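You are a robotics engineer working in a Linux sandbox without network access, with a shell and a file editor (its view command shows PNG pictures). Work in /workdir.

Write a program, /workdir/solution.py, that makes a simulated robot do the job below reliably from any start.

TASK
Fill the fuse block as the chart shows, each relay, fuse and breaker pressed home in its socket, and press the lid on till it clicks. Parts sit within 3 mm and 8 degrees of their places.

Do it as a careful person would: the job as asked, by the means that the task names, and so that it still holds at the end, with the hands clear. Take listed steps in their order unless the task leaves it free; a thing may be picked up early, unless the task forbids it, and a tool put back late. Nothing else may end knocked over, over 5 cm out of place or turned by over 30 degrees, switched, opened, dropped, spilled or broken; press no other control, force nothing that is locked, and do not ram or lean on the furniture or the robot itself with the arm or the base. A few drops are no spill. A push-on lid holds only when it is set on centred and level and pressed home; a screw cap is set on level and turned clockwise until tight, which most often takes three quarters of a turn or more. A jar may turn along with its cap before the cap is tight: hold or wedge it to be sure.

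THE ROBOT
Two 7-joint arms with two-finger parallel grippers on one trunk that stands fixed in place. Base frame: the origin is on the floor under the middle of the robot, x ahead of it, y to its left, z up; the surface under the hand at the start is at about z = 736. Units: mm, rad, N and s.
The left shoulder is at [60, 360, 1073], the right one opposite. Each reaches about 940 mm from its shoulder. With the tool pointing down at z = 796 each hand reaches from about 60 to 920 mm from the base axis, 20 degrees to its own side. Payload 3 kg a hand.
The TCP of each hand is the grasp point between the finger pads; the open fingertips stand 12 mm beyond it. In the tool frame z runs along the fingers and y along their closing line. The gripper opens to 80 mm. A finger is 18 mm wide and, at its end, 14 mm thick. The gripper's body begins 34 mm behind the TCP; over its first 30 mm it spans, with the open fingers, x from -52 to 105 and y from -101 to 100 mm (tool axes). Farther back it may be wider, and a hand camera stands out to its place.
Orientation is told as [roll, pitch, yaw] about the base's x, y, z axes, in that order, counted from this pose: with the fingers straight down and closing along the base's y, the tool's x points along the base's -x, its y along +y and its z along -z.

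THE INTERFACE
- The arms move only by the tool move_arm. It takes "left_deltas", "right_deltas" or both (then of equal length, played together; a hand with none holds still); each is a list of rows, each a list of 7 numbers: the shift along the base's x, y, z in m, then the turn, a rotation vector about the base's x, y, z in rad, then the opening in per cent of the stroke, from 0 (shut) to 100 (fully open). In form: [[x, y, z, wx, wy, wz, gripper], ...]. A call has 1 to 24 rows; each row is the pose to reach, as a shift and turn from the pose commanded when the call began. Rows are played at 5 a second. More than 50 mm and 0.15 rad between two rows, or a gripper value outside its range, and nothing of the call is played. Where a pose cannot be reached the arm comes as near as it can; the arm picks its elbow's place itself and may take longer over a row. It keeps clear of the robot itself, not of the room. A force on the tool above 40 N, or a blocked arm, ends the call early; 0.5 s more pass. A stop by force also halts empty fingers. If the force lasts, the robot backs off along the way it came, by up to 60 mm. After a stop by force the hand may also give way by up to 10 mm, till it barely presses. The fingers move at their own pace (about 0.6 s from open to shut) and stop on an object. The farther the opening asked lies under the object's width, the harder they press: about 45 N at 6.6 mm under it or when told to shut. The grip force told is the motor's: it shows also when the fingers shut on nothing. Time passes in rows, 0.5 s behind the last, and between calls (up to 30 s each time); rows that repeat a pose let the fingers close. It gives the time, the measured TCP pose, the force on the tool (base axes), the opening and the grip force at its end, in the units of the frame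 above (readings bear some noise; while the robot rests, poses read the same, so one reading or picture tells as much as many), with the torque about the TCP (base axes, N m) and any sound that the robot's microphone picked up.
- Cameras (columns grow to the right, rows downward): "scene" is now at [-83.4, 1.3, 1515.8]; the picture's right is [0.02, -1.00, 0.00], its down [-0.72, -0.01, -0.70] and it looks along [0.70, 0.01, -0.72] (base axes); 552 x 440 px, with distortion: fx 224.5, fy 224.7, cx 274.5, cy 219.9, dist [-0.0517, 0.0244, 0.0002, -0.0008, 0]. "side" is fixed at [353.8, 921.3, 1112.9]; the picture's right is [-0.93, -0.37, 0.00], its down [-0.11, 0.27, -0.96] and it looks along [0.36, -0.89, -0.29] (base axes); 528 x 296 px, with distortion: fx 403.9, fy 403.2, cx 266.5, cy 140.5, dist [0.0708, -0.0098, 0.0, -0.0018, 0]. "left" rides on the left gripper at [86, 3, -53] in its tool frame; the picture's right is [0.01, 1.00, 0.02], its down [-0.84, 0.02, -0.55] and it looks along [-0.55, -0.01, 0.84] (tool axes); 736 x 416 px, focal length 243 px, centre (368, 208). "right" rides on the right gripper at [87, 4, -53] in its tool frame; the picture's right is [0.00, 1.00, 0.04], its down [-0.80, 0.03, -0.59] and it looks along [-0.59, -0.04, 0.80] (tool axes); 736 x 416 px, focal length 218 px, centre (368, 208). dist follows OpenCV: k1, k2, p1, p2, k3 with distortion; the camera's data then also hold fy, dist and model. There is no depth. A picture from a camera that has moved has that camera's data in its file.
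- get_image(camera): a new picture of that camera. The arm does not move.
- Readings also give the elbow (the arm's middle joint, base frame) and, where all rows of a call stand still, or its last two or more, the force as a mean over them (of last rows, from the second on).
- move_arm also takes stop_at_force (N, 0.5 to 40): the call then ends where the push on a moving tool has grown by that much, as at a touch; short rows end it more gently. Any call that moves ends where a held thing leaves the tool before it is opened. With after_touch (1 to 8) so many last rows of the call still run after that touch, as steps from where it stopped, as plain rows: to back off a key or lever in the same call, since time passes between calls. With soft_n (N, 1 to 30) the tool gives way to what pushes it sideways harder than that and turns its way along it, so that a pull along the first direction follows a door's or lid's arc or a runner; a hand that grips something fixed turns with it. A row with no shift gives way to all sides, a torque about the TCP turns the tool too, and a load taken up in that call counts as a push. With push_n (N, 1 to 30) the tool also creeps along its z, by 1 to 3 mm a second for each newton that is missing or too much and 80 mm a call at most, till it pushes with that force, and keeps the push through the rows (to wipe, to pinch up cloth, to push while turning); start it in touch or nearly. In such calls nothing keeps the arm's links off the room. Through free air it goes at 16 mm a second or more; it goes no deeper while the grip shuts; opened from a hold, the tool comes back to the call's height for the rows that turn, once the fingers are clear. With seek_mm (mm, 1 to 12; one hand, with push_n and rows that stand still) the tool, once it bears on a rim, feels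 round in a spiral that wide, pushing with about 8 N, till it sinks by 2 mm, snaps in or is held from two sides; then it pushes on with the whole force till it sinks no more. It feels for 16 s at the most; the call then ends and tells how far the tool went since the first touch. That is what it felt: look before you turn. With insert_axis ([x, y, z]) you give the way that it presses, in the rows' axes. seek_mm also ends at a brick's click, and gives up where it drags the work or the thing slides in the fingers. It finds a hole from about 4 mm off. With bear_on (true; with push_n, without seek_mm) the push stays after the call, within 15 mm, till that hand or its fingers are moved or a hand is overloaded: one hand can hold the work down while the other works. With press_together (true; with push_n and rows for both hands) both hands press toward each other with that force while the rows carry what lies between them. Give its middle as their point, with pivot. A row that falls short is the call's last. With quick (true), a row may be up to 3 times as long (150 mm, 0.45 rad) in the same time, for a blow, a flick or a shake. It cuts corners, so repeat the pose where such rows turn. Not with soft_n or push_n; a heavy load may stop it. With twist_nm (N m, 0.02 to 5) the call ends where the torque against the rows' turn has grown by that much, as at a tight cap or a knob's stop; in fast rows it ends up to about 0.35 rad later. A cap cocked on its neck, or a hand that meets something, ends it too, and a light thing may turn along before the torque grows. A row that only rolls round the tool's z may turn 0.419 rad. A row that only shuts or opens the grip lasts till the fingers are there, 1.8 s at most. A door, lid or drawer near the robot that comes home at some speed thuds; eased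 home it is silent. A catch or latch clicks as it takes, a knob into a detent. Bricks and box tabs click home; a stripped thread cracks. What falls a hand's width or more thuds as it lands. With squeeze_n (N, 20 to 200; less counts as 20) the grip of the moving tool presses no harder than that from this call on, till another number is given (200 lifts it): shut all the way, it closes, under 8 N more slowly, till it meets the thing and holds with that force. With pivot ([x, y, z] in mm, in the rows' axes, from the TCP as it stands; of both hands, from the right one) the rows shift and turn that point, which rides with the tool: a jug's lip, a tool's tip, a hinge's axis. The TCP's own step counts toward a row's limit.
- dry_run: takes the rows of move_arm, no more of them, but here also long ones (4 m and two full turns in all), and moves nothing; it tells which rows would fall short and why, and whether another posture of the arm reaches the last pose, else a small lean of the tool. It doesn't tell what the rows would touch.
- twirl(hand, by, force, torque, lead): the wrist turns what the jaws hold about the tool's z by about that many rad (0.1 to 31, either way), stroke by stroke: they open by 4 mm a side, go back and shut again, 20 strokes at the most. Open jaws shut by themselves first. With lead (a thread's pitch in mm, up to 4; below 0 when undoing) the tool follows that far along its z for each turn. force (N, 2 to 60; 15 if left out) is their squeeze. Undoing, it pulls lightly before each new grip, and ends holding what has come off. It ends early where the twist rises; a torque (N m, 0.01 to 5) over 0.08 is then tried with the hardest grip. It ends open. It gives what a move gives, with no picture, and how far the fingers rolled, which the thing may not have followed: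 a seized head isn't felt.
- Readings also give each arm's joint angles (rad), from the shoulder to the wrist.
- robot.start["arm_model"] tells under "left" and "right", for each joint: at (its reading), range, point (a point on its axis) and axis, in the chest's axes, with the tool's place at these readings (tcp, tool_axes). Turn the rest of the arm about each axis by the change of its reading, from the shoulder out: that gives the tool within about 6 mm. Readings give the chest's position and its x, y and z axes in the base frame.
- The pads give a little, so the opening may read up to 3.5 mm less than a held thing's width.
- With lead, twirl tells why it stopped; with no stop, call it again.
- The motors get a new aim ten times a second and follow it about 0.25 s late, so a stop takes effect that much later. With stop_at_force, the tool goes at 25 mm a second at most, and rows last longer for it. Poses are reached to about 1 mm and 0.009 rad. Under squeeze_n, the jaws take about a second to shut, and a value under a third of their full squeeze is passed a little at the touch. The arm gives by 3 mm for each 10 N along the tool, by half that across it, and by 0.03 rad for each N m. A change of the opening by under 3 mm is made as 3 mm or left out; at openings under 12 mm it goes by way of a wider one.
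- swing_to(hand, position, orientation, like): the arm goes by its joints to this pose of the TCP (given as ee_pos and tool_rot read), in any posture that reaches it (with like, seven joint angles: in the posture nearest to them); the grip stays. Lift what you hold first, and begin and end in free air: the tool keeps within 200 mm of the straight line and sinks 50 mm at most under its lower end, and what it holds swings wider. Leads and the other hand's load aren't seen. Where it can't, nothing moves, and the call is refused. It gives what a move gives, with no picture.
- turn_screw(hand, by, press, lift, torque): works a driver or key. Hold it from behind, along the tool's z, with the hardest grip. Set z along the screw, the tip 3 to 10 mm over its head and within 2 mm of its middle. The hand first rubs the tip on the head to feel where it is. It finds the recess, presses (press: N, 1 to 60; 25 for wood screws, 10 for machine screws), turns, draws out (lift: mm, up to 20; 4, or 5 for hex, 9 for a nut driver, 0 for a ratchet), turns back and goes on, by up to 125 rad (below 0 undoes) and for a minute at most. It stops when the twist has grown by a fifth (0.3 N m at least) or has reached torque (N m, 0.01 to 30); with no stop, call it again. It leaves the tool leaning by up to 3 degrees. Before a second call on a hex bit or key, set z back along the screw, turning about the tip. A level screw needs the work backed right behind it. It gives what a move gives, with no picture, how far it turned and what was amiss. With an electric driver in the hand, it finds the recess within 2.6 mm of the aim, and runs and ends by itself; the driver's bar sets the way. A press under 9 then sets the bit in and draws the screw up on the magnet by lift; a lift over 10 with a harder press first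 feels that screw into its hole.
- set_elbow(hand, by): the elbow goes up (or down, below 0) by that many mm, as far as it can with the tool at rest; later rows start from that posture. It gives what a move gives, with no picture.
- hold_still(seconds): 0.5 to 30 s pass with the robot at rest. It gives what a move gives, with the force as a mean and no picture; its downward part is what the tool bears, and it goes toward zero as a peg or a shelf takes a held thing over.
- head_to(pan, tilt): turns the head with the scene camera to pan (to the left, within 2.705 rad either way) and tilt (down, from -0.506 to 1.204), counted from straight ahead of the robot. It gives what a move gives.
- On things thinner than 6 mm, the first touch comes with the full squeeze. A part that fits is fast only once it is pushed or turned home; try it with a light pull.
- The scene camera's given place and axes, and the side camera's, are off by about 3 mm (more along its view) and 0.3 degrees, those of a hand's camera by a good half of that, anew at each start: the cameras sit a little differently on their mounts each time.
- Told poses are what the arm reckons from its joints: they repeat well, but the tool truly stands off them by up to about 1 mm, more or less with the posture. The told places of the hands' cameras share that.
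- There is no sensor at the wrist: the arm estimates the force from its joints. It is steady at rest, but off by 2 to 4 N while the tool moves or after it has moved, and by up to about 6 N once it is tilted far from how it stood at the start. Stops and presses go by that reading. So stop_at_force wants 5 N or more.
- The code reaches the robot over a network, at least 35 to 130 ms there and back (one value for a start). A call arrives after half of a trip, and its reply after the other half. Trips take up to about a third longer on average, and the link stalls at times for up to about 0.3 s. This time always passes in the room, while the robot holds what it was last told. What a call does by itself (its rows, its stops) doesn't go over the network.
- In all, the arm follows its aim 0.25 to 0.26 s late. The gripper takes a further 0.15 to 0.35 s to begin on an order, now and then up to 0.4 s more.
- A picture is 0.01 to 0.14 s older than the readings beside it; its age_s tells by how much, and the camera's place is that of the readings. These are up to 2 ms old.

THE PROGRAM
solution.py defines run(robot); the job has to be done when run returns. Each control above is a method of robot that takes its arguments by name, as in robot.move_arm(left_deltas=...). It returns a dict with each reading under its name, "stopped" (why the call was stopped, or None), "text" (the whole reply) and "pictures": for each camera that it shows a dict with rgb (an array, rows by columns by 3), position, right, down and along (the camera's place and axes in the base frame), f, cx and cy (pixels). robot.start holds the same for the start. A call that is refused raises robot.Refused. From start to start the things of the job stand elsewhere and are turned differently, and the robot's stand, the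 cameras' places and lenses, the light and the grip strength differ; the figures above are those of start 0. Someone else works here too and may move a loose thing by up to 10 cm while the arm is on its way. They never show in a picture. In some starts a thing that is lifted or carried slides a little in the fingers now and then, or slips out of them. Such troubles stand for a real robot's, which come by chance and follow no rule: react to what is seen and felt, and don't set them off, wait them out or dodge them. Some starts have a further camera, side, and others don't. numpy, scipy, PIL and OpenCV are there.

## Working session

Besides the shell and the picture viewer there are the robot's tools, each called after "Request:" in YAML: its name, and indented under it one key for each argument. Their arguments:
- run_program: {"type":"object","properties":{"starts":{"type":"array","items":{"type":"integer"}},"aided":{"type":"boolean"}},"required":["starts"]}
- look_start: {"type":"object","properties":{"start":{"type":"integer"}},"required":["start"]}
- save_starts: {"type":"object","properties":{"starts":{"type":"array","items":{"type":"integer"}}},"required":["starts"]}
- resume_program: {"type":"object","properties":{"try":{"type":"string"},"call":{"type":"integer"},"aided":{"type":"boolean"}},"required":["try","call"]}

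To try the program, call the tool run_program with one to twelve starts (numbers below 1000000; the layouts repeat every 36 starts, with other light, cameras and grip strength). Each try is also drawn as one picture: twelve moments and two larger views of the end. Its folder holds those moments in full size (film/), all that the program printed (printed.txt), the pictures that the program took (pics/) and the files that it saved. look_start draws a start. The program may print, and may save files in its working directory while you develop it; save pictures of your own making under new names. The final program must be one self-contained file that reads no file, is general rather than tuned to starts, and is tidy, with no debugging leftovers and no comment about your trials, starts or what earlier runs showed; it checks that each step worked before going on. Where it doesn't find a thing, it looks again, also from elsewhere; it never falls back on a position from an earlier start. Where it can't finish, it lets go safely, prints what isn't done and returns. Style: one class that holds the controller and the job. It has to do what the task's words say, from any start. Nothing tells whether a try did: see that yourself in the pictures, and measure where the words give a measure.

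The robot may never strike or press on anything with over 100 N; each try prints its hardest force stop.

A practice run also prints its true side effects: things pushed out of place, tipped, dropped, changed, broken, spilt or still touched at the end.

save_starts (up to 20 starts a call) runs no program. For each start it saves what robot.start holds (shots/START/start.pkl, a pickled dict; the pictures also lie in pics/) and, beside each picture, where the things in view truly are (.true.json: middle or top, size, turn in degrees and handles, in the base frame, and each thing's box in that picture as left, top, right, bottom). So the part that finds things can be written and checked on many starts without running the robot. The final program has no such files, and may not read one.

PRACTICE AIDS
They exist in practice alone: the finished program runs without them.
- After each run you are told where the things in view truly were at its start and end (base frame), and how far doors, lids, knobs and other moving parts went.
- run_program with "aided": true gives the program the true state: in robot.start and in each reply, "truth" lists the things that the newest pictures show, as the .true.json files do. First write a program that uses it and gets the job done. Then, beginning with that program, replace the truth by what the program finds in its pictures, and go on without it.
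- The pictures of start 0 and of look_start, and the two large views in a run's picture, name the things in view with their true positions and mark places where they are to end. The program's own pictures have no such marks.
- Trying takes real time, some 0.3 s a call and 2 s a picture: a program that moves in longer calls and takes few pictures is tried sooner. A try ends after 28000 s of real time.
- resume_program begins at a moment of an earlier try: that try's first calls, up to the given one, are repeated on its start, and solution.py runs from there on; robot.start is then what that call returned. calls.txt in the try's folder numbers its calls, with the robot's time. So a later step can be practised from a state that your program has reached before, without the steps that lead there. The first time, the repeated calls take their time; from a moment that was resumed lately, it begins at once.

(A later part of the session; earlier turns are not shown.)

```bash
cd /workdir && cat src/40_plan.py src/50_look.py
```

```text
    # ------------------------------------------------------------------ planning

    def gripper(self, hand, opening):
        """Boxes round the fingers, the palm, the camera and the wrist, in the tool's frame."""
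        x, y, z = place(self.mount[hand])
        fingers = [box(9, side * (opening / 2 + np.array(across)), along) for side in (-1, 1)
                   for across, along in (((0, 14.5), FINGERTIP), ((0, 25), (-36, -12)))]
        return np.array(fingers + [
            box(22, 104, (-50, -34)), box(33, 104, (-100, -50)), box((-54, 0), 17, (-90, -48)),
            box((0, x + 27), (y - 27, y + 27), (-105, z + 3)), box(50, 50, (-280, -100))])

    def body(self, hand):
        """Boxes round a hand and what it holds, in the tool's frame."""
        held = boxes_of(filter(None, [self.held[hand]]))
        return np.concatenate([self.gripper(hand, self.opening(hand)), held])

    def solids(self):
        """Boxes round all that stands on the table, except the loose parts."""
        seated = [socket for socket in self.sockets if socket.filled]
        return np.concatenate([self.fixtures, boxes_of(seated + self.lids)])

    def clutter(self):
        return np.concatenate([self.solids(), boxes_of(self.parts)])

    def obstacles(self, hand):
        return np.concatenate([self.clutter(), self.pose(OTHER[hand]) @ self.body(OTHER[hand])])

    def in_range(self, hand, goals):
        """Which poses keep the wrist within the arm's length and off the other, parked arm."""
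        wrists = place(goals @ shift(z=-207))
        apart = (wrists[:, 0] > 590) | (SIDE[hand] * wrists[:, 1] > -200)
        return apart & (length(wrists - self.shoulder(hand)) < 810)

    def choose(self, hand, goals, costs, body, obstacles, room=1.0, before=shift(z=HOVER),
               margin=0.12):
        """The cheapest goal that is free and in reach, as is the pose before it; else None.

        The answer holds the joint angles for the pose before.
        """
        order = np.argsort(costs)
        order = order[(self.in_range(hand, goals) & (costs < np.inf))[order]]
        for first in range(0, len(order), 150):
            batch = np.array(order[first:first + 150])
            boxes = goals[batch, None] @ body
            gaps = np.minimum(clearance(boxes, obstacles), clearance(before @ boxes, obstacles))
            free = (gaps >= room) & (lowest(boxes) > self.ground[2, 3])
            if not free.any():
                continue
            batch = batch[free]
            joints, reached = self.solve(hand, goals[batch], margin=margin)
            wrists = shift(*self.forward(hand, joints)[2][:, 5].T)
            reached &= clearance(wrists[:, None] @ box(45, 45, 72), obstacles) > 0
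            joints, approached = self.solve(hand, before @ goals[batch], joints)
            total = (costs[batch] + 0.1 * np.abs(joints - self.joints(hand)).max(1)
                     - 0.05 * np.minimum(gaps[free], 8))
            if np.any(reached & approached):
                best = np.where(reached & approached, total, np.inf).argmin()
                return Record(hand=hand, index=batch[best], goal=goals[batch[best]],
                              joints=joints[best], cost=total[best])
        return None

    def plan_seating(self, hand, socket, grip):
        """How a hand with the given grip reaches a socket, either way round."""
        goals = socket.pose @ turn(z=[0, np.pi]) @ grip
        body = self.gripper(hand, grip_width(socket.shape, grip))
        return self.choose(hand, goals, np.zeros(2), body, self.solids(), -1, margin=0.3)

    def seating_grips(self, socket):
        """For each hand, the grips with which it can fill a socket; leaning ones only at need."""
        tiers = [0], [10, -10], [20, -20]
        for pitches in [sum(tiers, [])] if socket.shape.name == "lid" else tiers:
            grips = top_grips(socket.shape, np.multiply(pitches, DEG))
            usable = {hand: grips[[bool(self.plan_seating(hand, socket, grip)) for grip in grips]]
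                      for hand in HANDS}
            if any(map(len, usable.values())):
                break
        return usable

    def plan_grip(self, hand, thing, grips):
        """The best way for a hand to take a thing with one of the given grips."""
        goals = thing.pose @ grips
        steep = -goals[:, 2, 2] > np.cos(53 * DEG)
        widths = grip_width(thing.shape, grips).round(1)
        floor = max(lowest(boxes_of([thing])[:1]), self.ground[2, 3]) + 1.3
        for play, width in product((13, 6), np.unique(widths[steep])):
            body = self.gripper(hand, width + play)
            options = goals[steep & (widths == width)]
            steepness = np.minimum(-options[:, 2, 2], 1)
            back = np.maximum(0, floor - lowest(options[:, None] @ body[:4])) / steepness
            costs = np.arccos(steepness) + np.linspace(0, 0.5, len(options))
            costs[back > 14] = np.inf
            way = self.choose(hand, options @ shift(z=-back), self.varied(costs, thing), body,
                              self.clutter())
            if way:
                way.width, way.play = width, play
                return way
        return None

    def plan_pick(self, thing, socket):
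        """A way to take a thing: to seat it at once, to pass it on, or else to move it."""
        hands = self.nearest_hands(place(thing.pose))
        choices = [("seat", hand, socket.grips[hand]) for hand in hands]
        choices += [("pass", hand, side_grips(thing.shape)) for hand in hands
                    if thing.shape.name != "lid" and len(socket.grips[OTHER[hand]])]
        choices += [("move", hand, grips) for grips in carrying_grips(thing.shape) for hand in hands]
        for purpose, hand, grips in choices:
            way = self.plan_grip(hand, thing, grips)
            if way:
                way.purpose = purpose
                return way
        return None

    def plan_laying(self, hand, socket):
        """A way to put a held thing down, a part on its side, where it can be taken better."""
        held = self.held[hand]
        if held.shape.name == "lid":
            attitudes, awkward, middle = ATTITUDES[:1], np.zeros(1), 300 * SIDE[hand]
        else:
            tilt, roll = grid(np.arange(0, 181, 15) * DEG, np.arange(4) * np.pi / 2)
            attitudes, awkward, middle = turn(y=tilt) @ turn(z=roll), 10 * np.abs(np.cos(tilt)), 0
        tools = attitudes @ inverse(held.pose)
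        body = np.concatenate([self.gripper(hand, held.width + 16), boxes_of([held])])
        bottoms = lowest(tools[:, None] @ body)
        awkward += lowest(attitudes[:, None] @ held.shape.boxes) - bottoms
        tool = (shift(z=self.ground[2, 3] + 1 - bottoms) @ tools)[awkward.argmin()]

        x, y, yaw = grid(np.arange(360, 700, 25), middle + np.arange(-250, 251, 25),
                         np.arange(12) * 30 * DEG)
        spots = shift(x, y, self.ground[2, 3])
        depth, side, _ = place(inverse(self.ground) @ spots).T
        room = clearance(spots[:, None] @ box(1, 1, (0, 20)), self.clutter(), 150)
        room = np.minimum(room, -beyond(depth, side, (375, 600)))
        costs = 0.002 * np.abs(y - middle) + 0.006 * np.abs(depth + 200) - 0.015 * room
        costs += 0.3 * self.chance.random(len(costs)) - 0.4 * np.cos(2 * yaw)
        costs[beyond(depth, side, (340, 590)) > -held.shape.half.max()] = np.inf
        ways = []
        for _ in range(20):
            way = self.choose(hand, shift(x, y) @ turn(z=yaw) @ tool, costs, body, self.clutter(), 6)
            if not way:
                break
            ways.append(way)
            after = self.plan_pick(Record(shape=held.shape, pose=way.goal @ held.pose), socket)
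            if after and after.purpose != "move":
                return way
            costs += 0.3 * (yaw == yaw[way.index])
            costs += 0.3 * (length(place(spots) - place(spots[way.index])) < 40)
        return next(iter(ways), None)

    def plan_slide(self, thing, socket):
        """A way to slide a thing nearer or into the open, with the shut fingertips on its top."""
        hands = self.nearest_hands(place(thing.pose))
        shoulder = self.shoulder(hands[0])
        own, clutter = boxes_of([thing]), self.clutter()
        compass = np.arange(24) * 15 * DEG + heading(self.ground[:, 0])
        bearings, spans = grid(compass, (25, 50, 80, 110, 150))
        slides = turn(z=bearings) @ shift(spans) @ turn(z=-bearings)
        tracks = np.linspace(np.eye(4), slides, 12, axis=1)
        gaps = clearance(tracks[:, :, None] @ own, self.solids(), 60)
        ends = [Record(shape=thing.shape, pose=slide @ thing.pose) for slide in slides]
        costs = (0.004 * spans - 0.02 * gaps[:, -1] + [self.setbacks_at(end) for end in ends]
                 + 0.02 * np.maximum(0, length((place(slides @ thing.pose) - shoulder)[:, :2]) - 770)
                 + 0.4 * np.maximum(0, np.minimum(gaps[:, 0], 1) - gaps.min(1))
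                 - 0.06 * clearance(tracks[:, 3:, None] @ own, boxes_of(self.parts), 10).min(1))
        for index in np.argsort(costs)[:40]:
            costs[index] -= 2 * bool(self.plan_pick(ends[index], socket))

        top = 1 / np.abs(inverse(own[0])[:3, 2]).max()
        top += thing.shape.travel * (thing.pose[2, 2] < -0.7)
        spot = place(thing.pose) + top * UP
        if thing.shape.name == "lid":
            sides = place(thing.pose @ shift([40, -40, 0, 0], [0, 0, 65, -65], top))
            spot = sides[length(sides - shoulder).argmin()]
        touches = {hand: self.fingertip_poses(hand, spot) for hand in hands}
        for index, hand in product(np.argsort(self.varied(costs, thing))[:60], hands):
            starts, body = touches[hand], self.gripper(hand, 0)
            if not len(starts):
                continue
            swept = tracks[index, ::-2, None, None] @ starts[:, None] @ body
            usable = (clearance(swept, clutter).min(0) > 1) & self.solve(hand, slides[index] @ starts)[1]
            leans = np.where(usable, np.arccos(-starts[:, 2, 2]), np.inf)
            way = self.choose(hand, starts, leans, body, clutter)
            if way and self.solve(hand, tracks[index] @ way.goal, way.joints, 0.06)[1].all():
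                way.purpose, way.slide = "slide", slides[index]
                return way
        return None

    def fingertip_poses(self, hand, spot):
        """Some free poses in reach, leaning in any way, with the shut fingertips on a spot."""
        lean, aside, roll = self.chance.uniform((0.01, -1, -np.pi), (0.95, 1, np.pi), (5000, 3)).T
        bearing = heading(spot - self.shoulder(hand)) + aside + (np.pi - 1) * aside ** 5
        tools = turn(z=bearing) @ turn(y=-lean) @ facing(roll)
        low_corner = np.clip(tools[:, 2, :2] / 0.15, -1, 1) * (7, 11)
        tools = shift(*spot) @ tools @ shift(*low_corner.T, -FINGERTIP)
        tools = tools[self.in_range(hand, tools)]
        room = clearance(tools[:, None] @ self.gripper(hand, 0), self.clutter(), 8)
        costs = np.arccos(-tools[:, 2, 2]) - 0.05 * room + 0.5 * self.chance.random(len(tools))
        return tools[room > 1][np.argsort(costs[room > 1])[:150]]

    def varied(self, costs, thing):
        """Costs that differ from the last time if something has gone wrong at a thing's place."""
        return costs + 0.25 * self.setbacks_at(thing) * self.chance.random(len(costs))

    def setbacks_at(self, thing):
        return sum(length(spot - place(thing.pose)) < 30 for spot in self.setbacks)

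    # ------------------------------------------------------------------ looking

    def make_view(self, hand, picture):
        told = shift(*picture["position"])
        told[:3, :3] = np.transpose([picture["right"], picture["down"], picture["along"]])
        view = Record(hand=hand, told=told, focal=picture["f"], rgb=picture["rgb"],
                      centre=np.array([picture["cx"], picture["cy"]]) - 0.5,
                      grey=picture["rgb"].mean(2, dtype=np.float32))
        self.correct(view)
        fingers = project(view, place(self.pose(hand) @ shift(9, 0, FINGERTIP)))
        view.limit = np.array([view.grey.shape[1], fingers[1]]) - 8
        if self.neutral:
            develop(view, self.neutral[hand])
        return view

    def correct(self, view):
        view.camera = shift(*self.arm_offset[view.hand]) @ view.told @ self.mount_error[view.hand]

    def picture(self, hand):
        return self.make_view(hand, self.robot.get_image(camera=hand)["pictures"][hand])

    def look(self, hand, target, distance, yaw=None, pitch=0.0, apart_from=None):
        """A view of a point from as steeply above it as the arm allows.

        The tool keeps near the given yaw and pitch, and the camera apart from another view's.
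        """
        rings = [turn(z=np.arange(12) * 30 * DEG) @ turn(y=slant * DEG) for slant in (15, 30, 45, 60)]
        directions = np.vstack([UP, *[ring[:, :3, 2] for ring in rings]])
        eyes = target + distance * directions
        around = target + np.array([(0, 0, 0), (9, 9, 0), (9, -9, 0), (-9, 9, 0), (-9, -9, 0)])
        costs = np.arccos(directions[:, 2]) + 3 * hidden(eyes[:, None], around, self.solids()).mean(1)
        if apart_from:
            costs += 4 * np.maximum(0, 0.5 - length(directions - unit(place(apart_from.camera) - target)))

        which, yaws, pitches, leans = grid(
            range(len(eyes)), np.arange(-180, 180, 20) * DEG, (-0.35, 0, 0.35), (0, 0.45))
        bearing = heading(target - self.shoulder(hand))
        tools = turn(leans * np.sin(bearing), -leans * np.cos(bearing)) @ facing(yaws, pitches)
        cameras = tools @ self.mount[hand]
        tools = shift(*(eyes[which] - place(cameras)).T) @ tools
        sight = -(directions[which, None] @ cameras[:, :3, :3])[:, 0]
        off_centre = sight[:, :2] / np.maximum(sight[:, 2:], 0.01) - (0, -0.25)
        framed = (np.abs(off_centre) < (0.45, 0.27)).all(1)
        costs = costs[which] + 0.3 * leans + 0.3 * length(off_centre) + 0.15 * np.abs(pitches - pitch)
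        if yaw is not None:
            costs += 2 * (1 - np.cos(yaws - yaw)) + 2 * np.abs(pitches - pitch)
        self.go(hand, tools[framed], costs[framed])
        return self.picture(hand)

    def calibrate(self, views):
        """Fit the block's pose and size, the cameras' mounts and the offset between the arms."""
        guesses = [find_print(view) for view in views]
        sightings = [sight_sockets(view, guess.pose, guess.scale)
                     for view, guess in zip(views, guesses)]
        rough = guesses[np.argmax([len(places) for places, _ in sightings])]
        spread = np.r_[[30] * 3, 0.1, 0.1, [1.5] * 3, ([2] * 3 + [0.004] * 3) * 2]

        def residuals(unknowns):
            values = unknowns * spread
            self.scale = rough.scale + values[4]
            self.ground = (rough.pose @ shift(*values[:3] - BLOCK_HEIGHT * UP) @ turn(z=values[3]))
            for hand, error in zip(HANDS, values[8:].reshape(2, 6)):
                self.arm_offset[hand] = SIDE[hand] * values[5:8] / 2
                self.mount_error[hand] = shift(*error[:3]) @ turn(*error[3:])
            errors = [0.5 * unknowns]
            for view, (places, pixels) in zip(views, sightings):
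                self.correct(view)
                errors.append(project(view, apply(self.block_top(), self.scale * places)) - pixels)
            return np.concatenate(errors, axis=None)

        for _ in range(2):
            solution = least_squares(residuals, np.zeros(len(spread)), loss="soft_l1", f_scale=0.5)
            errors = residuals(solution.x)[len(spread):]
            sightings = [sight_sockets(view, self.block_top(), self.scale) for view in views]
        if len(errors) < 8 * len(views) or np.median(np.abs(errors)) > 0.6:
            raise RuntimeError("the views of the block do not agree")
        for hand in HANDS:
            tops = [flatten(view, view.rgb, self.block_top(), *lattice(55, 85, 5))
                    for view in views if view.hand == hand]
            self.neutral[hand] = np.median(tops, (0, 1, 2))
        for view in views:
            develop(view, self.neutral[view.hand])

    def block_top(self):
        return self.ground @ shift(z=self.scale * BLOCK_HEIGHT)

    def find_holder(self, side, views):
        shape = make_shape([stretch(self.scale) @ HOLDER_BOXES[side]], GREY, 22)
        x, y, yaw = grid(np.arange(-150, 100, 8), np.arange(190, 380, 8), np.arange(-12, 13, 4) * DEG)
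        views = self.clearest(views, place(self.ground @ shift(0, 270 * SIDE[side], 50)), 4) or views
        return fit(shape, self.ground @ shift(x, SIDE[side] * y) @ turn(z=yaw), views, 2 * LEVEL)

    def find_lid(self, views):
        """The best match of the lid at the largest black patches over the table."""
        shape, pitch = make_lid(self.scale), 10
        points = top_points(self.ground @ WORK_AREA, pitch) + 2 * shape.half[2] * UP
        weights = np.array([clarity(view, points - 5 * UP, self.fixtures) for view in views])
        black = [sample(view.paints[BLACK], project(view, points)) for view in views]
        black = ndimage.gaussian_filter((weights * black).sum(0) / (weights.sum(0) + 0.05), 4)
        matches = []
        for _ in range(3):
            spot = points.reshape(-1, 3)[black.argmax()]
            black[length(points - spot) < 80] = 0
            guesses = resting_poses(shape, spot - 2 * shape.half[2] * UP, 48, 8, ATTITUDES[:1])
            matches.append(fit(shape, guesses, self.clearest(views, spot + 20 * UP, 3) or views, 2 * LEVEL))
            if matches[-1].score > 0.45:
                break
        return best_of(matches)

    def look_twice(self, target, distance):
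        """Views of a point from two sides, by the nearer hand while the other keeps away."""
        hand, other = self.nearest_hands(target)
        self.park(other)
        first = self.look(hand, target, distance)
        return [first, self.look(hand, target, distance, apart_from=first)]

    def inspect_lid(self):
        """Look closely at the lid, and farther around if it is not where it was."""
        target = place(self.lids[0].pose) + 25 * UP
        for distance in (240, 330, 280):
            views = self.look_twice(target, distance)
            self.lids = []
            self.lids = [self.find_lid(views)]
            moved = length((place(self.lids[0].pose) - target)[:2])
            if self.lids[0].score > 0.35 and moved < 40:
                return True
            if moved < 250:
                target = place(self.lids[0].pose) + 25 * UP
        return False

    def inspect(self, target, distance, radius):
        """Note the loose parts round a place anew. Returns them, the nearest first."""
        found = self.find_parts(self.look_twice(target, distance), target, radius)
        self.parts = found + [
            part for part in self.parts if body_gap(part, boxes_of(found)) > -3
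            and length(place(part.pose) - target) > (40 if doubtful(part) else 15)]
        return sorted(found, key=lambda part: length(place(part.pose) - target))

    def survey(self, distance, offset):
        """Look over the whole work area and note the holders, the lid and all loose parts."""
        views, self.spare_views = self.spare_views, []
        ahead = heading(self.ground[:, 0])
        for hand in HANDS:
            self.park(OTHER[hand])
            for x, y, yaw in ((-210, 130, 0), (-160, 400, 0), (120, 400, 0), (-30, 135, 0),
                              (140, 130, np.pi)):
                target = place(self.ground @ shift(x, SIDE[hand] * (y + offset), 8))
                views.append(self.look(hand, target, distance, ahead + yaw, 0.35))
        if not self.surfaces:
            matches = [self.find_holder(side, views) for side in HANDS]
            holders = boxes_of([match for match in matches if match.score > 0.2])
            self.surfaces = [self.ground @ WORK_AREA, *holders]
            self.fixtures = np.concatenate([self.fixtures, holders])
        self.lids = []
        self.lids = [self.find_lid(views)]
        self.parts = self.find_parts(views, place(self.ground), np.inf)

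    def clearest(self, views, point, count):
        solids = self.solids()
        shares = np.array([clarity(view, point[None], solids)[0] for view in views])
        return [views[index] for index in np.argsort(-shares)[:count] if shares[index] > 0]

    def identify(self, spot, views, slotted):
        """The best matches of each kind of part at a spot on a surface, which may have slots."""
        shapes = shapes_of(self.sockets)
        around = place(shift(*spot) @ shift(*grid((-8, 0, 8), (-8, 0, 8), [6])))[None]
        paints = np.mean([[sample(paint, project(view, around)) for paint in view.paints]
                          for view in views], 0).max((1, 2))
        matches = []
        for shape in [shape for shape in shapes if paints[shape.paint] >= 0.4 * paints.max()]:
            guesses = resting_poses(shape, spot, 12, 4, ATTITUDES[:3] if slotted else ATTITUDES)
            guesses[:, 0, 2, 3] -= shape.travel * slotted
            guesses[:, 1] = guesses[:, 1] @ turn(y=shape.lean)
            matches.append(fit(shape, guesses, views, LEVEL))
        best = best_of(matches).score
        if best < 0.55 and len(views) > 1:
            roll, pitch, yaw, rise = grid(TILTS, TILTS, np.arange(4) * np.pi / 2, (2, 6, 10))
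            for level in [match for match in matches if match.score > best - 0.15]:
                guesses = turn(roll, pitch) @ turn(z=yaw) @ level.pose
                guesses[:, :3, 3] = place(level.pose) + rise[:, None] * UP
                matches.append(fit(level.shape, guesses, views, FREE))
                matches[-1].score -= 0.1
        return matches

    def find_strays(self, views, centre, radius):
        """Matches of missing parts in any pose on the block, or on and between the seated ones."""
        solids = self.solids()
        points = top_points(self.fixtures[0], 4).reshape(-1, 1, 3) + np.outer(range(4, 45, 5), UP)
        points = points[length((points[:, 0] - centre)[:, :2]) < radius]
        views = self.clearest(views, points[:, -1].mean(0), 3) if len(points) else []
        if len(views) < 2:
            return []
        views = [against_block(view) for view in views]
        weights = np.array([clarity(view, points, solids) for view in views])
        spots = shift(*points.reshape(-1, 3).T)
        room = clearance(spots[:, None] @ box(1, 1, 1), solids)
        roll, pitch, yaw = grid(TILTS, TILTS, np.arange(0, 180, 18) * DEG)
        attitudes = (turn(roll, pitch) @ turn(z=yaw))[:, None] @ ATTITUDES[:3]
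        matches = []
        for shape in shapes_of(socket for socket in self.sockets if not socket.filled):
            paint = [sample(view.paints[shape.paint], project(view, points)) for view in views]
            paint = ((weights * paint).sum(0) / (weights.sum(0) + 0.05)).ravel()
            left = spots[(paint > 0.7) & (room > shape.half.min() - 3) & (room < 22)]
            for _ in range(20):
                if len(left):
                    near = max(length(place(left)[::3, None] - place(left)) < 12, key=np.sum)
                    rough = fit(shape, left[near, None, None] @ attitudes, views, FREE)
                    matches.append(fit(shape, rough.pose @ QUARTER_TURNS, views, FREE))
                    matches[-1].score -= 0.8 * discord(matches[-1], views)
                    left = left[~near]
        matches = [part for part in matches if part.score > 0.3 and body_gap(part, solids) > -3.5]
        return [part for part in matches if not doubtful(part) or part is best_of(matches)]

    def find_parts(self, views, centre, radius):
        """The loose parts that the views show near a point."""
        solids = self.solids()
        matches = self.find_strays(views, centre, 0.8 * radius)
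        for index, surface in enumerate(self.surfaces + list(boxes_of(self.lids)[:1])):
            points = top_points(surface, 3) + 3 * UP
            near = length((points - centre)[..., :2]) < radius
            if not near.any():
                continue
            odd = oddness(views, points, solids)
            unexplained = ndimage.gaussian_filter(odd, 1.3) * near
            while unexplained.max() > 0.55:
                oddest = (unexplained + 0.01 * ndimage.uniform_filter(odd, 9)).argmax()
                spot = points.reshape(-1, 3)[oddest]
                unexplained[length(points - spot) < 15] = 0
                clearest = self.clearest(views, spot, 3) or views[:1]
                likely = [part for part in self.identify(spot - 3 * UP, clearest, index > 0)
                          if part.score > 0.3 and body_gap(part, solids) > -7
                          and np.sum(odd[covered(points, boxes_of([part])[:1])] - 0.6) > 0]
                if likely:
                    matches.append(best_of(likely))
                    explained = covered(points, boxes_of(matches[-1:]))
                    unexplained[ndimage.binary_dilation(explained, iterations=3)] = 0
        parts = []
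        for part in sorted(matches, key=lambda match: -match.score):
            if body_gap(part, boxes_of(parts)) > -4:
                inside = apply(part.pose, part.shape.points[len(part.shape.steps):][:8])
                part.tint = tint_at(self.clearest(views, place(part.pose), 3) or views, inside)
                parts.append(part)
        return parts
```

```bash
cd /workdir && cat src/60_act.py src/70_job.py
```

```text
    # ------------------------------------------------------------------ handling things

    def take(self, hand, shape, pose, width):
        """Shut the fingers on a thing, which they centre and square. Returns whether it is there."""
        self.move(hand, opening=0)
        if abs(self.opening(hand) - width) > 3.5:
            return False
        inside = inverse(self.pose(hand)) @ pose
        across = inside[:3, np.abs(inside[1, :3]).argmax()]
        squared = turn(*np.cross(across * np.sign(across[1]), (0, 1, 0))) @ inside
        squared[:3, 3] = place(inside) * (1, 0, 1)
        self.held[hand] = Record(shape=shape, pose=squared, width=width)
        return True

    def release(self, hand, play):
        self.held[hand] = None
        self.move(hand, opening=self.opening(hand) + play)

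    def pick(self, thing, way):
        hand = way.hand
        self.park(OTHER[hand])
        self.travel(hand, shift(z=HOVER) @ way.goal, way.joints)
        if self.move(hand, shift(z=50) @ way.goal, way.width + way.play, step=15):
            self.move(hand, way.goal, step=4, stop_at_force=12)
        taken = (length(place(self.pose(hand)) - place(way.goal)) < 3
                 and self.take(hand, thing.shape, thing.pose, way.width))
        if taken and not self.move(hand, shift(z=20) @ way.goal, step=5, stop_at_force=15):
            self.check_grip(hand)
            taken = self.strain(hand, STEADY_PULL, 50,
                                lambda: self.pose(hand)[2, 3] > way.goal[2, 3] + 18)
        if not taken:
            self.release(hand, max(way.width + way.play - self.opening(hand), 4))
            self.rise(hand)
            raise RuntimeError(f"the {hand} hand did not get hold of the {thing.shape.name}")
        self.move(hand, shift(z=HOVER) @ way.goal, step=20)
        self.check_grip(hand)

    def lay_down(self, hand, socket):
        held = self.held[hand]
        way = self.plan_laying(hand, socket)
        if not way:
            raise RuntimeError(f"there is no free spot for the {held.shape.name}")
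        self.park(OTHER[hand])
        self.carry(hand, shift(z=HOVER) @ way.goal, way.joints)
        self.move(hand, shift(z=60) @ way.goal, step=25)
        self.check_grip(hand)
        self.set_down(hand)

    def set_down(self, hand):
        """Lower a held thing until it touches, and let go of it."""
        held = self.held[hand]
        height = lowest(self.pose(hand) @ self.body(hand)) - self.ground[2, 3]
        self.move(hand, shift(z=1 - height) @ self.pose(hand), step=3, stop_at_force=8)
        self.leave(held.shape, self.pose(hand) @ held.pose)
        self.release(hand, 16)
        self.rise(hand)

    def slide(self, thing, way):
        hand = way.hand
        self.park(OTHER[hand])
        self.travel(hand, shift(z=HOVER) @ way.goal, way.joints)
        self.move(hand, shift(z=40) @ way.goal, opening=0, step=15)
        touched = not self.move(hand, shift(z=-8) @ way.goal, step=2, stop_at_force=6)
        if not touched or self.pose(hand)[2, 3] > way.goal[2, 3] + 12:
            self.rise(hand)
            raise RuntimeError(f"the fingertips did not get onto the {thing.shape.name}")
        start = self.pose(hand)
        self.move(hand, shift(z=-2) @ start)
        self.move(hand, way.slide @ shift(z=-2) @ start, step=3, stop_at_force=14)
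        self.leave(thing.shape, shift(*(place(self.pose(hand)) - place(start))[:2]) @ thing.pose)
        self.rise(hand)

    def hand_over(self, giver, grips):
        """Pass a part to the other hand, which takes it from the top with one of the given grips."""
        taker, held = OTHER[giver], self.held[giver]
        x, z = grid(np.arange(420, 561, 20), self.ground[2, 3] + np.array([115, 135, 160]))
        offers = shift(x, 0, z) @ turn(x=-SIDE[giver] * 55 * DEG) @ facing(-SIDE[giver] * 90 * DEG)
        both = np.concatenate([self.body(giver), *[
            held.pose @ grip @ self.gripper(taker, STROKE) for grip in grips[:2]]])
        costs = 0.01 * np.abs(place(inverse(self.ground) @ offers)[:, 0] + 190) + 0.03 * z
        offer = self.choose(giver, offers, costs, both, self.clutter(), 15, np.eye(4))
        if not offer:
            raise RuntimeError("there is no room to pass a part on")
        self.carry(giver, offer.goal, offer.joints)

        part = self.pose(giver) @ held.pose
        width, before = grip_width(held.shape, grips[0]), shift(*70 * part[:3, 2])
        way = self.choose(taker, part @ grips, 0.05 * grips[:, 2, 3], self.gripper(taker, width + 12),
                          self.pose(giver) @ self.gripper(giver, held.width), -0.5, before)
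        if not way:
            raise RuntimeError(f"the {held.shape.name} sits badly in the {giver} hand")
        self.travel(taker, before @ way.goal, way.joints)
        taken = (self.move(taker, way.goal @ shift(z=-25), width + 16, step=10)
                 and self.move(taker, way.goal, step=5, stop_at_force=10)
                 and self.take(taker, held.shape, self.pose(giver) @ held.pose, width))
        leaving = giver if taken else taker
        self.release(leaving, 14)
        self.move(leaving, self.pose(leaving) @ shift(z=-100), step=15)
        self.park(leaving)
        self.check_grip(OTHER[leaving])
        if not taken:
            raise RuntimeError(f"the {taker} hand did not get the {held.shape.name} from the other")

    def strain(self, hand, force, steps, done):
        """Pull up, or below zero push down, with a steady force, yielding to forces from the side.

        Returns whether the aim was reached within so many steps. The load is taken off again.
        """
        aim, felt, reached = place(self.pose(hand)), np.zeros(3), False
        for _ in range(steps):
            step = np.clip(0.17 * (felt + force * UP), -6, 6) + 0.2 * self.chance.normal(size=3)
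            if not self.move(hand, shift(*step) @ self.pose(hand), step=3, rest=2):
                return done()
            aim, felt, reached = aim + step, np.array(self.state[hand + "_wrist_force"]), done()
            if reached:
                break
        self.move(hand, shift(*place(self.pose(hand)) - aim) @ self.pose(hand), step=5)
        return reached or done()

    def bear_down(self, hand):
        """Press until something snaps. Returns whether it has."""
        return self.snapped or self.strain(hand, -HARD_PUSH, 14, lambda: self.snapped)

    def tamp(self, hand, socket, goal):
        """Press on the top of a thing that sticks in its socket, with the fingers shut."""
        top = (socket.pose @ socket.shape.handle)[2, 2:].sum() + socket.shape.travel
        self.move(hand, shift(z=top + FINGERTIP + 6 - goal[2, 3]) @ goal, step=10)
        self.move(hand, opening=0)
        return self.bear_down(hand)

    def enter(self, hand, socket, goal):
        """Feel for the place where a held thing yields to a light push or sinks below the rim."""
        rim = socket.shape.travel
        for offset in np.multiply(SEARCH, 1.6 + 0.7 * (socket.tries % 3)):
            above = shift(*goal[:2, :2] @ offset, rim + 6) @ goal
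            self.move(hand, shift(z=6) @ above, step=5, stop_at_force=10)
            self.move(hand, above, stop_at_force=10)
            heights = []
            for force in (TOUCH, LIGHT_PUSH):
                self.check_grip(hand)
                self.move(hand, shift(z=-30) @ self.pose(hand), step=2, stop_at_force=force)
                if self.snapped:
                    return True
                heights.append(self.pose(hand)[2, 3] - goal[2, 3])
            self.check_grip(hand)
            if heights[1] < max(heights[0] - 2.5, rim - 3.5):
                return True
            self.rise(hand, 25)
        return False

    def press_home(self, hand, socket):
        """Set a held thing into its socket and press it until it snaps in."""
        name = socket.shape.name
        way = self.plan_seating(hand, socket, inverse(self.held[hand].pose))
        if not way:
            raise RuntimeError(f"the {name} sits badly in the {hand} hand")
        self.carry(hand, shift(z=65) @ way.goal, way.joints)
        self.snapped = False
        entered = self.enter(hand, socket, way.goal)
        socket.tries += 1
        if not entered:
            if socket is not self.rim and socket.tries > 1:
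                self.leave(socket.shape, socket.pose)  # so as to look what lies on the socket
            raise RuntimeError(f"the {name} does not go in")
        self.bear_down(hand)
        self.release(hand, 6)
        socket.filled = self.snapped or self.tamp(hand, socket, way.goal)
        self.rise(hand)
        if not socket.filled:
            self.leave(socket.shape, socket.pose)
            raise RuntimeError(f"the {name} did not snap in")

    def free_hands(self, socket):
        """After a setback, lift the hands clear and put down what they hold."""
        for hand in HANDS:
            lack = self.block_top()[2, 3] + HOVER - self.pose(hand)[2, 3]
            if lack > 0 and self.pose(hand)[2, 2] < -0.8:
                self.rise(hand, lack)
        for hand in HANDS:
            self.attempt(self.check_grip, hand)
            for _ in range(3):
                if self.held[hand]:
                    self.attempt(self.lay_down, hand, socket)
            if self.held[hand]:
                self.set_down(hand)

    def advance(self, thing, socket, aside=False):
        """Bring a thing into its socket, or else (or if asked) aside, where it is easy to take."""
        self.parts = [part for part in self.parts if part is not thing]
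        self.lids = [lid for lid in self.lids if lid is not thing]
        others = len(self.parts + self.lids)
        socket.grips = self.seating_grips(socket)
        try:
            way = self.plan_pick(thing, socket) or self.plan_slide(thing, socket)
            if not way:
                raise RuntimeError(f"the {thing.shape.name} cannot be reached")
            if way.purpose == "slide":
                self.slide(thing, way)
                self.setbacks.append(place(thing.pose))
                return
            self.pick(thing, way)
            if way.purpose == "move" or aside:
                self.lay_down(way.hand, socket)
            elif way.purpose == "pass":
                self.hand_over(way.hand, socket.grips[OTHER[way.hand]])
                self.press_home(OTHER[way.hand], socket)
            else:
                self.press_home(way.hand, socket)
        except RuntimeError:
            self.setbacks.append(place(thing.pose))
            self.free_hands(socket)
            if len(self.parts + self.lids) == others:
                self.leave(thing.shape, thing.pose)
            raise
    # ------------------------------------------------------------------ the job

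    def find_block(self, trial):
        """Locate the block and calibrate both hands' cameras on it."""
        views = self.first_views
        if trial:
            self.fixtures = shift(z=ROUGH_TABLE_HEIGHT) @ [box((0, 1300), 900, (0, 280))]
            views = self.look_twice(np.array([600, 150 * (trial - 2), ROUGH_TABLE_HEIGHT]), 400)
        rough = best_of([find_print(view) for view in views])
        if rough.score < 0.35:
            raise RuntimeError("the block is not in sight")
        self.ground = rough.pose @ shift(z=-BLOCK_HEIGHT)
        self.fixtures = self.ground @ UNEXPLORED
        for hand in sorted(HANDS, key=lambda hand: -SIDE[hand] * self.pose(hand)[1, 3]):
            self.park(hand)
        views, target = [], place(rough.pose) + 30 * UP
        for hand in HANDS:
            self.park(OTHER[hand])
            bearing = heading(target - self.shoulder(hand))
            for yaw, pitch in ((-170, 0.35), (-90, 0), (70, 0), (0, 0.35), (0, -0.35)):
                self.look(hand, target, 160 + 10 * trial, bearing + SIDE[hand] * yaw * DEG, pitch)
                self.state = self.robot.hold_still(seconds=0.5)
                views.append(self.picture(hand))
        self.calibrate(views)
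        self.spare_views = views
        lid = make_lid(self.scale)
        self.rim = Record(shape=lid, pose=self.block_top() @ shift(z=lid.half[2] - lid.travel),
                          filled=False, tries=0)

    def read_chart(self, trial):
        """Find the chart behind the block and note what it shows for each socket."""
        x, y, z = grid(np.arange(-60, -300, -30), (100, 0, -100), (220, 170))
        costs = np.abs(x + 60 + 30 * trial) + np.abs(y - 100 + 60 * trial) - z
        views = []
        for hand in reversed(HANDS):
            self.park(OTHER[hand])
            poses = self.block_top() @ shift(x, SIDE[hand] * y, z) @ facing(0, -50 * DEG)
            self.go(hand, poses, costs)
            views.append(self.picture(hand))
        chart = find_chart(views, self.ground)
        if chart.score < 0.42:
            raise RuntimeError("the chart is not in sight")
        face = chart.pose @ stretch(chart.shape.scale)
        self.fixtures = np.concatenate([self.ground @ stretch(self.scale) @ BLOCK_BOXES,
                                        [face @ CHART_BOX]])
        shapes = {name: make_part(name, self.scale) for name in PARTS}
        beside_text = np.array(list(product((-5, 0, 5), (-25, 25), [0])))
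        for style, x, y in SOCKETS:
            tint = tint_at(views, apply(face @ shift(CHART_ZOOM * x, CHART_ZOOM * y), beside_text))
            shape = shapes["breaker" if style == "fuse" and length(tint) < 0.25 else style]
            seat = self.block_top() @ shift(self.scale * x, self.scale * y, shape.half[2])
            self.sockets.append(Record(shape=shape, pose=seat, tint=tint, filled=False, tries=0))

    def socket_for(self, part):
        """An empty socket that the chart gives a part, if there is one; fuses go by their hue."""
        sockets = [socket for socket in self.sockets if socket.shape is part.shape]
        if part.shape.name == "fuse":
            nearest = max(sockets, key=lambda socket: unit(socket.tint) @ part.tint)
            sockets = [socket for socket in sockets
                       if unit(socket.tint) @ unit(nearest.tint) > np.cos(10 * DEG)]
        return next((socket for socket in sockets if not socket.filled), None)

    def urgency(self, part):
        """Untroubled parts come first: the one last handled, then those near or behind the block."""
        drop_off = np.array([[self.front(), 0, part.pose[2, 3]]])
        behind = hidden(drop_off, place(part.pose)[None], self.fixtures[:1] @ stretch(1.2))[0]
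        return (self.setbacks_at(part) + doubtful(part), doubtful(part), part.score is not None,
                body_gap(part, self.fixtures[:1]) * (0.2 if behind else 1))

    def worth_a_look(self, part, patience):
        """Whether to go to a part: once only, if it seems to belong nowhere."""
        wanted = part.score is None or self.socket_for(part)
        return self.setbacks_at(part) < (patience if wanted else 1)

    def fit_part(self, expected):
        """Look at a part and take it a step farther, or look around for it if it is gone."""
        spot, troubles = place(expected.pose), self.setbacks_at(expected)
        to_lid = body_gap(expected, boxes_of(self.lids))
        if troubles and to_lid < 200 and self.inspect_lid() and troubles % 2 == 0 and to_lid < 110:
            self.advance(self.lids[0], self.rim, aside=True)
        found = self.inspect(spot, 155 + 15 * (troubles % 3), 50)
        sure = [part for part in found
                if part.score > CLEAR_MATCH - 0.035 * troubles and self.socket_for(part)]
        if any(part.shape is expected.shape for part in sure):
            self.advance(sure[0], self.socket_for(sure[0]))
            return
        self.setbacks.append(spot)
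        if not doubtful(expected):
            self.inspect(spot, 260, 170)

    def uncover(self):
        """Move the lid aside, in case it hides a part."""
        if self.lids and self.inspect_lid():
            self.advance(self.lids[0], self.rim, aside=True)

    def fill_sockets(self):
        """Fit part after part; look everything over again when only troublesome ones are left."""
        surveys = 0
        for _ in range(MOST_STEPS):
            if all(socket.filled for socket in self.sockets):
                return
            parts = [part for part in self.parts if self.worth_a_look(part, 3 * surveys)]
            if parts:
                self.attempt(self.fit_part, min(parts, key=self.urgency))
            elif surveys < len(SURVEYS):
                if surveys == len(SURVEYS) - 2:
                    self.attempt(self.uncover)
                self.attempt(self.survey, *SURVEYS[surveys])
                surveys += 1
        raise RuntimeError("not every part could be found and fitted")

    def fit_lid(self, trial):
        if self.lids and self.inspect_lid():
            self.advance(self.lids[0], self.rim)
        else:
            self.survey(*SURVEYS[trial % len(SURVEYS)])

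    def close_lid(self):
        for trial in range(12):
            self.attempt(self.fit_lid, trial)
            if self.rim.filled:
                return
        raise RuntimeError("the lid could not be put on")

    def attempt(self, step, *arguments):
        """Carry out a step. Returns whether it went well."""
        try:
            step(*arguments)
        except RuntimeError as setback:
            print(f"Setback: {setback}.")
            return False
        return True

    def run(self):
        try:
            for step in (self.find_block, self.read_chart):
                if not any(self.attempt(step, trial) for trial in range(4)):
                    raise RuntimeError("the block and its chart could not be made out")
            self.fill_sockets()
            self.close_lid()
        except (RuntimeError, self.robot.Refused) as trouble:
            print(f"Giving up: {trouble}.")
        for hand in HANDS:
            if self.held[hand]:
                self.set_down(hand)
            self.attempt(self.park, hand)
        if self.rim and self.rim.filled:
            print("The block is filled and its lid is on.")
        else:
            missing = [socket.shape.name for socket in self.sockets if not socket.filled]
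            print("Not in place:", ", ".join((missing if self.sockets else ["all parts"]) + ["lid"]))


def run(robot):
    FuseBlockJob(robot).run()
```

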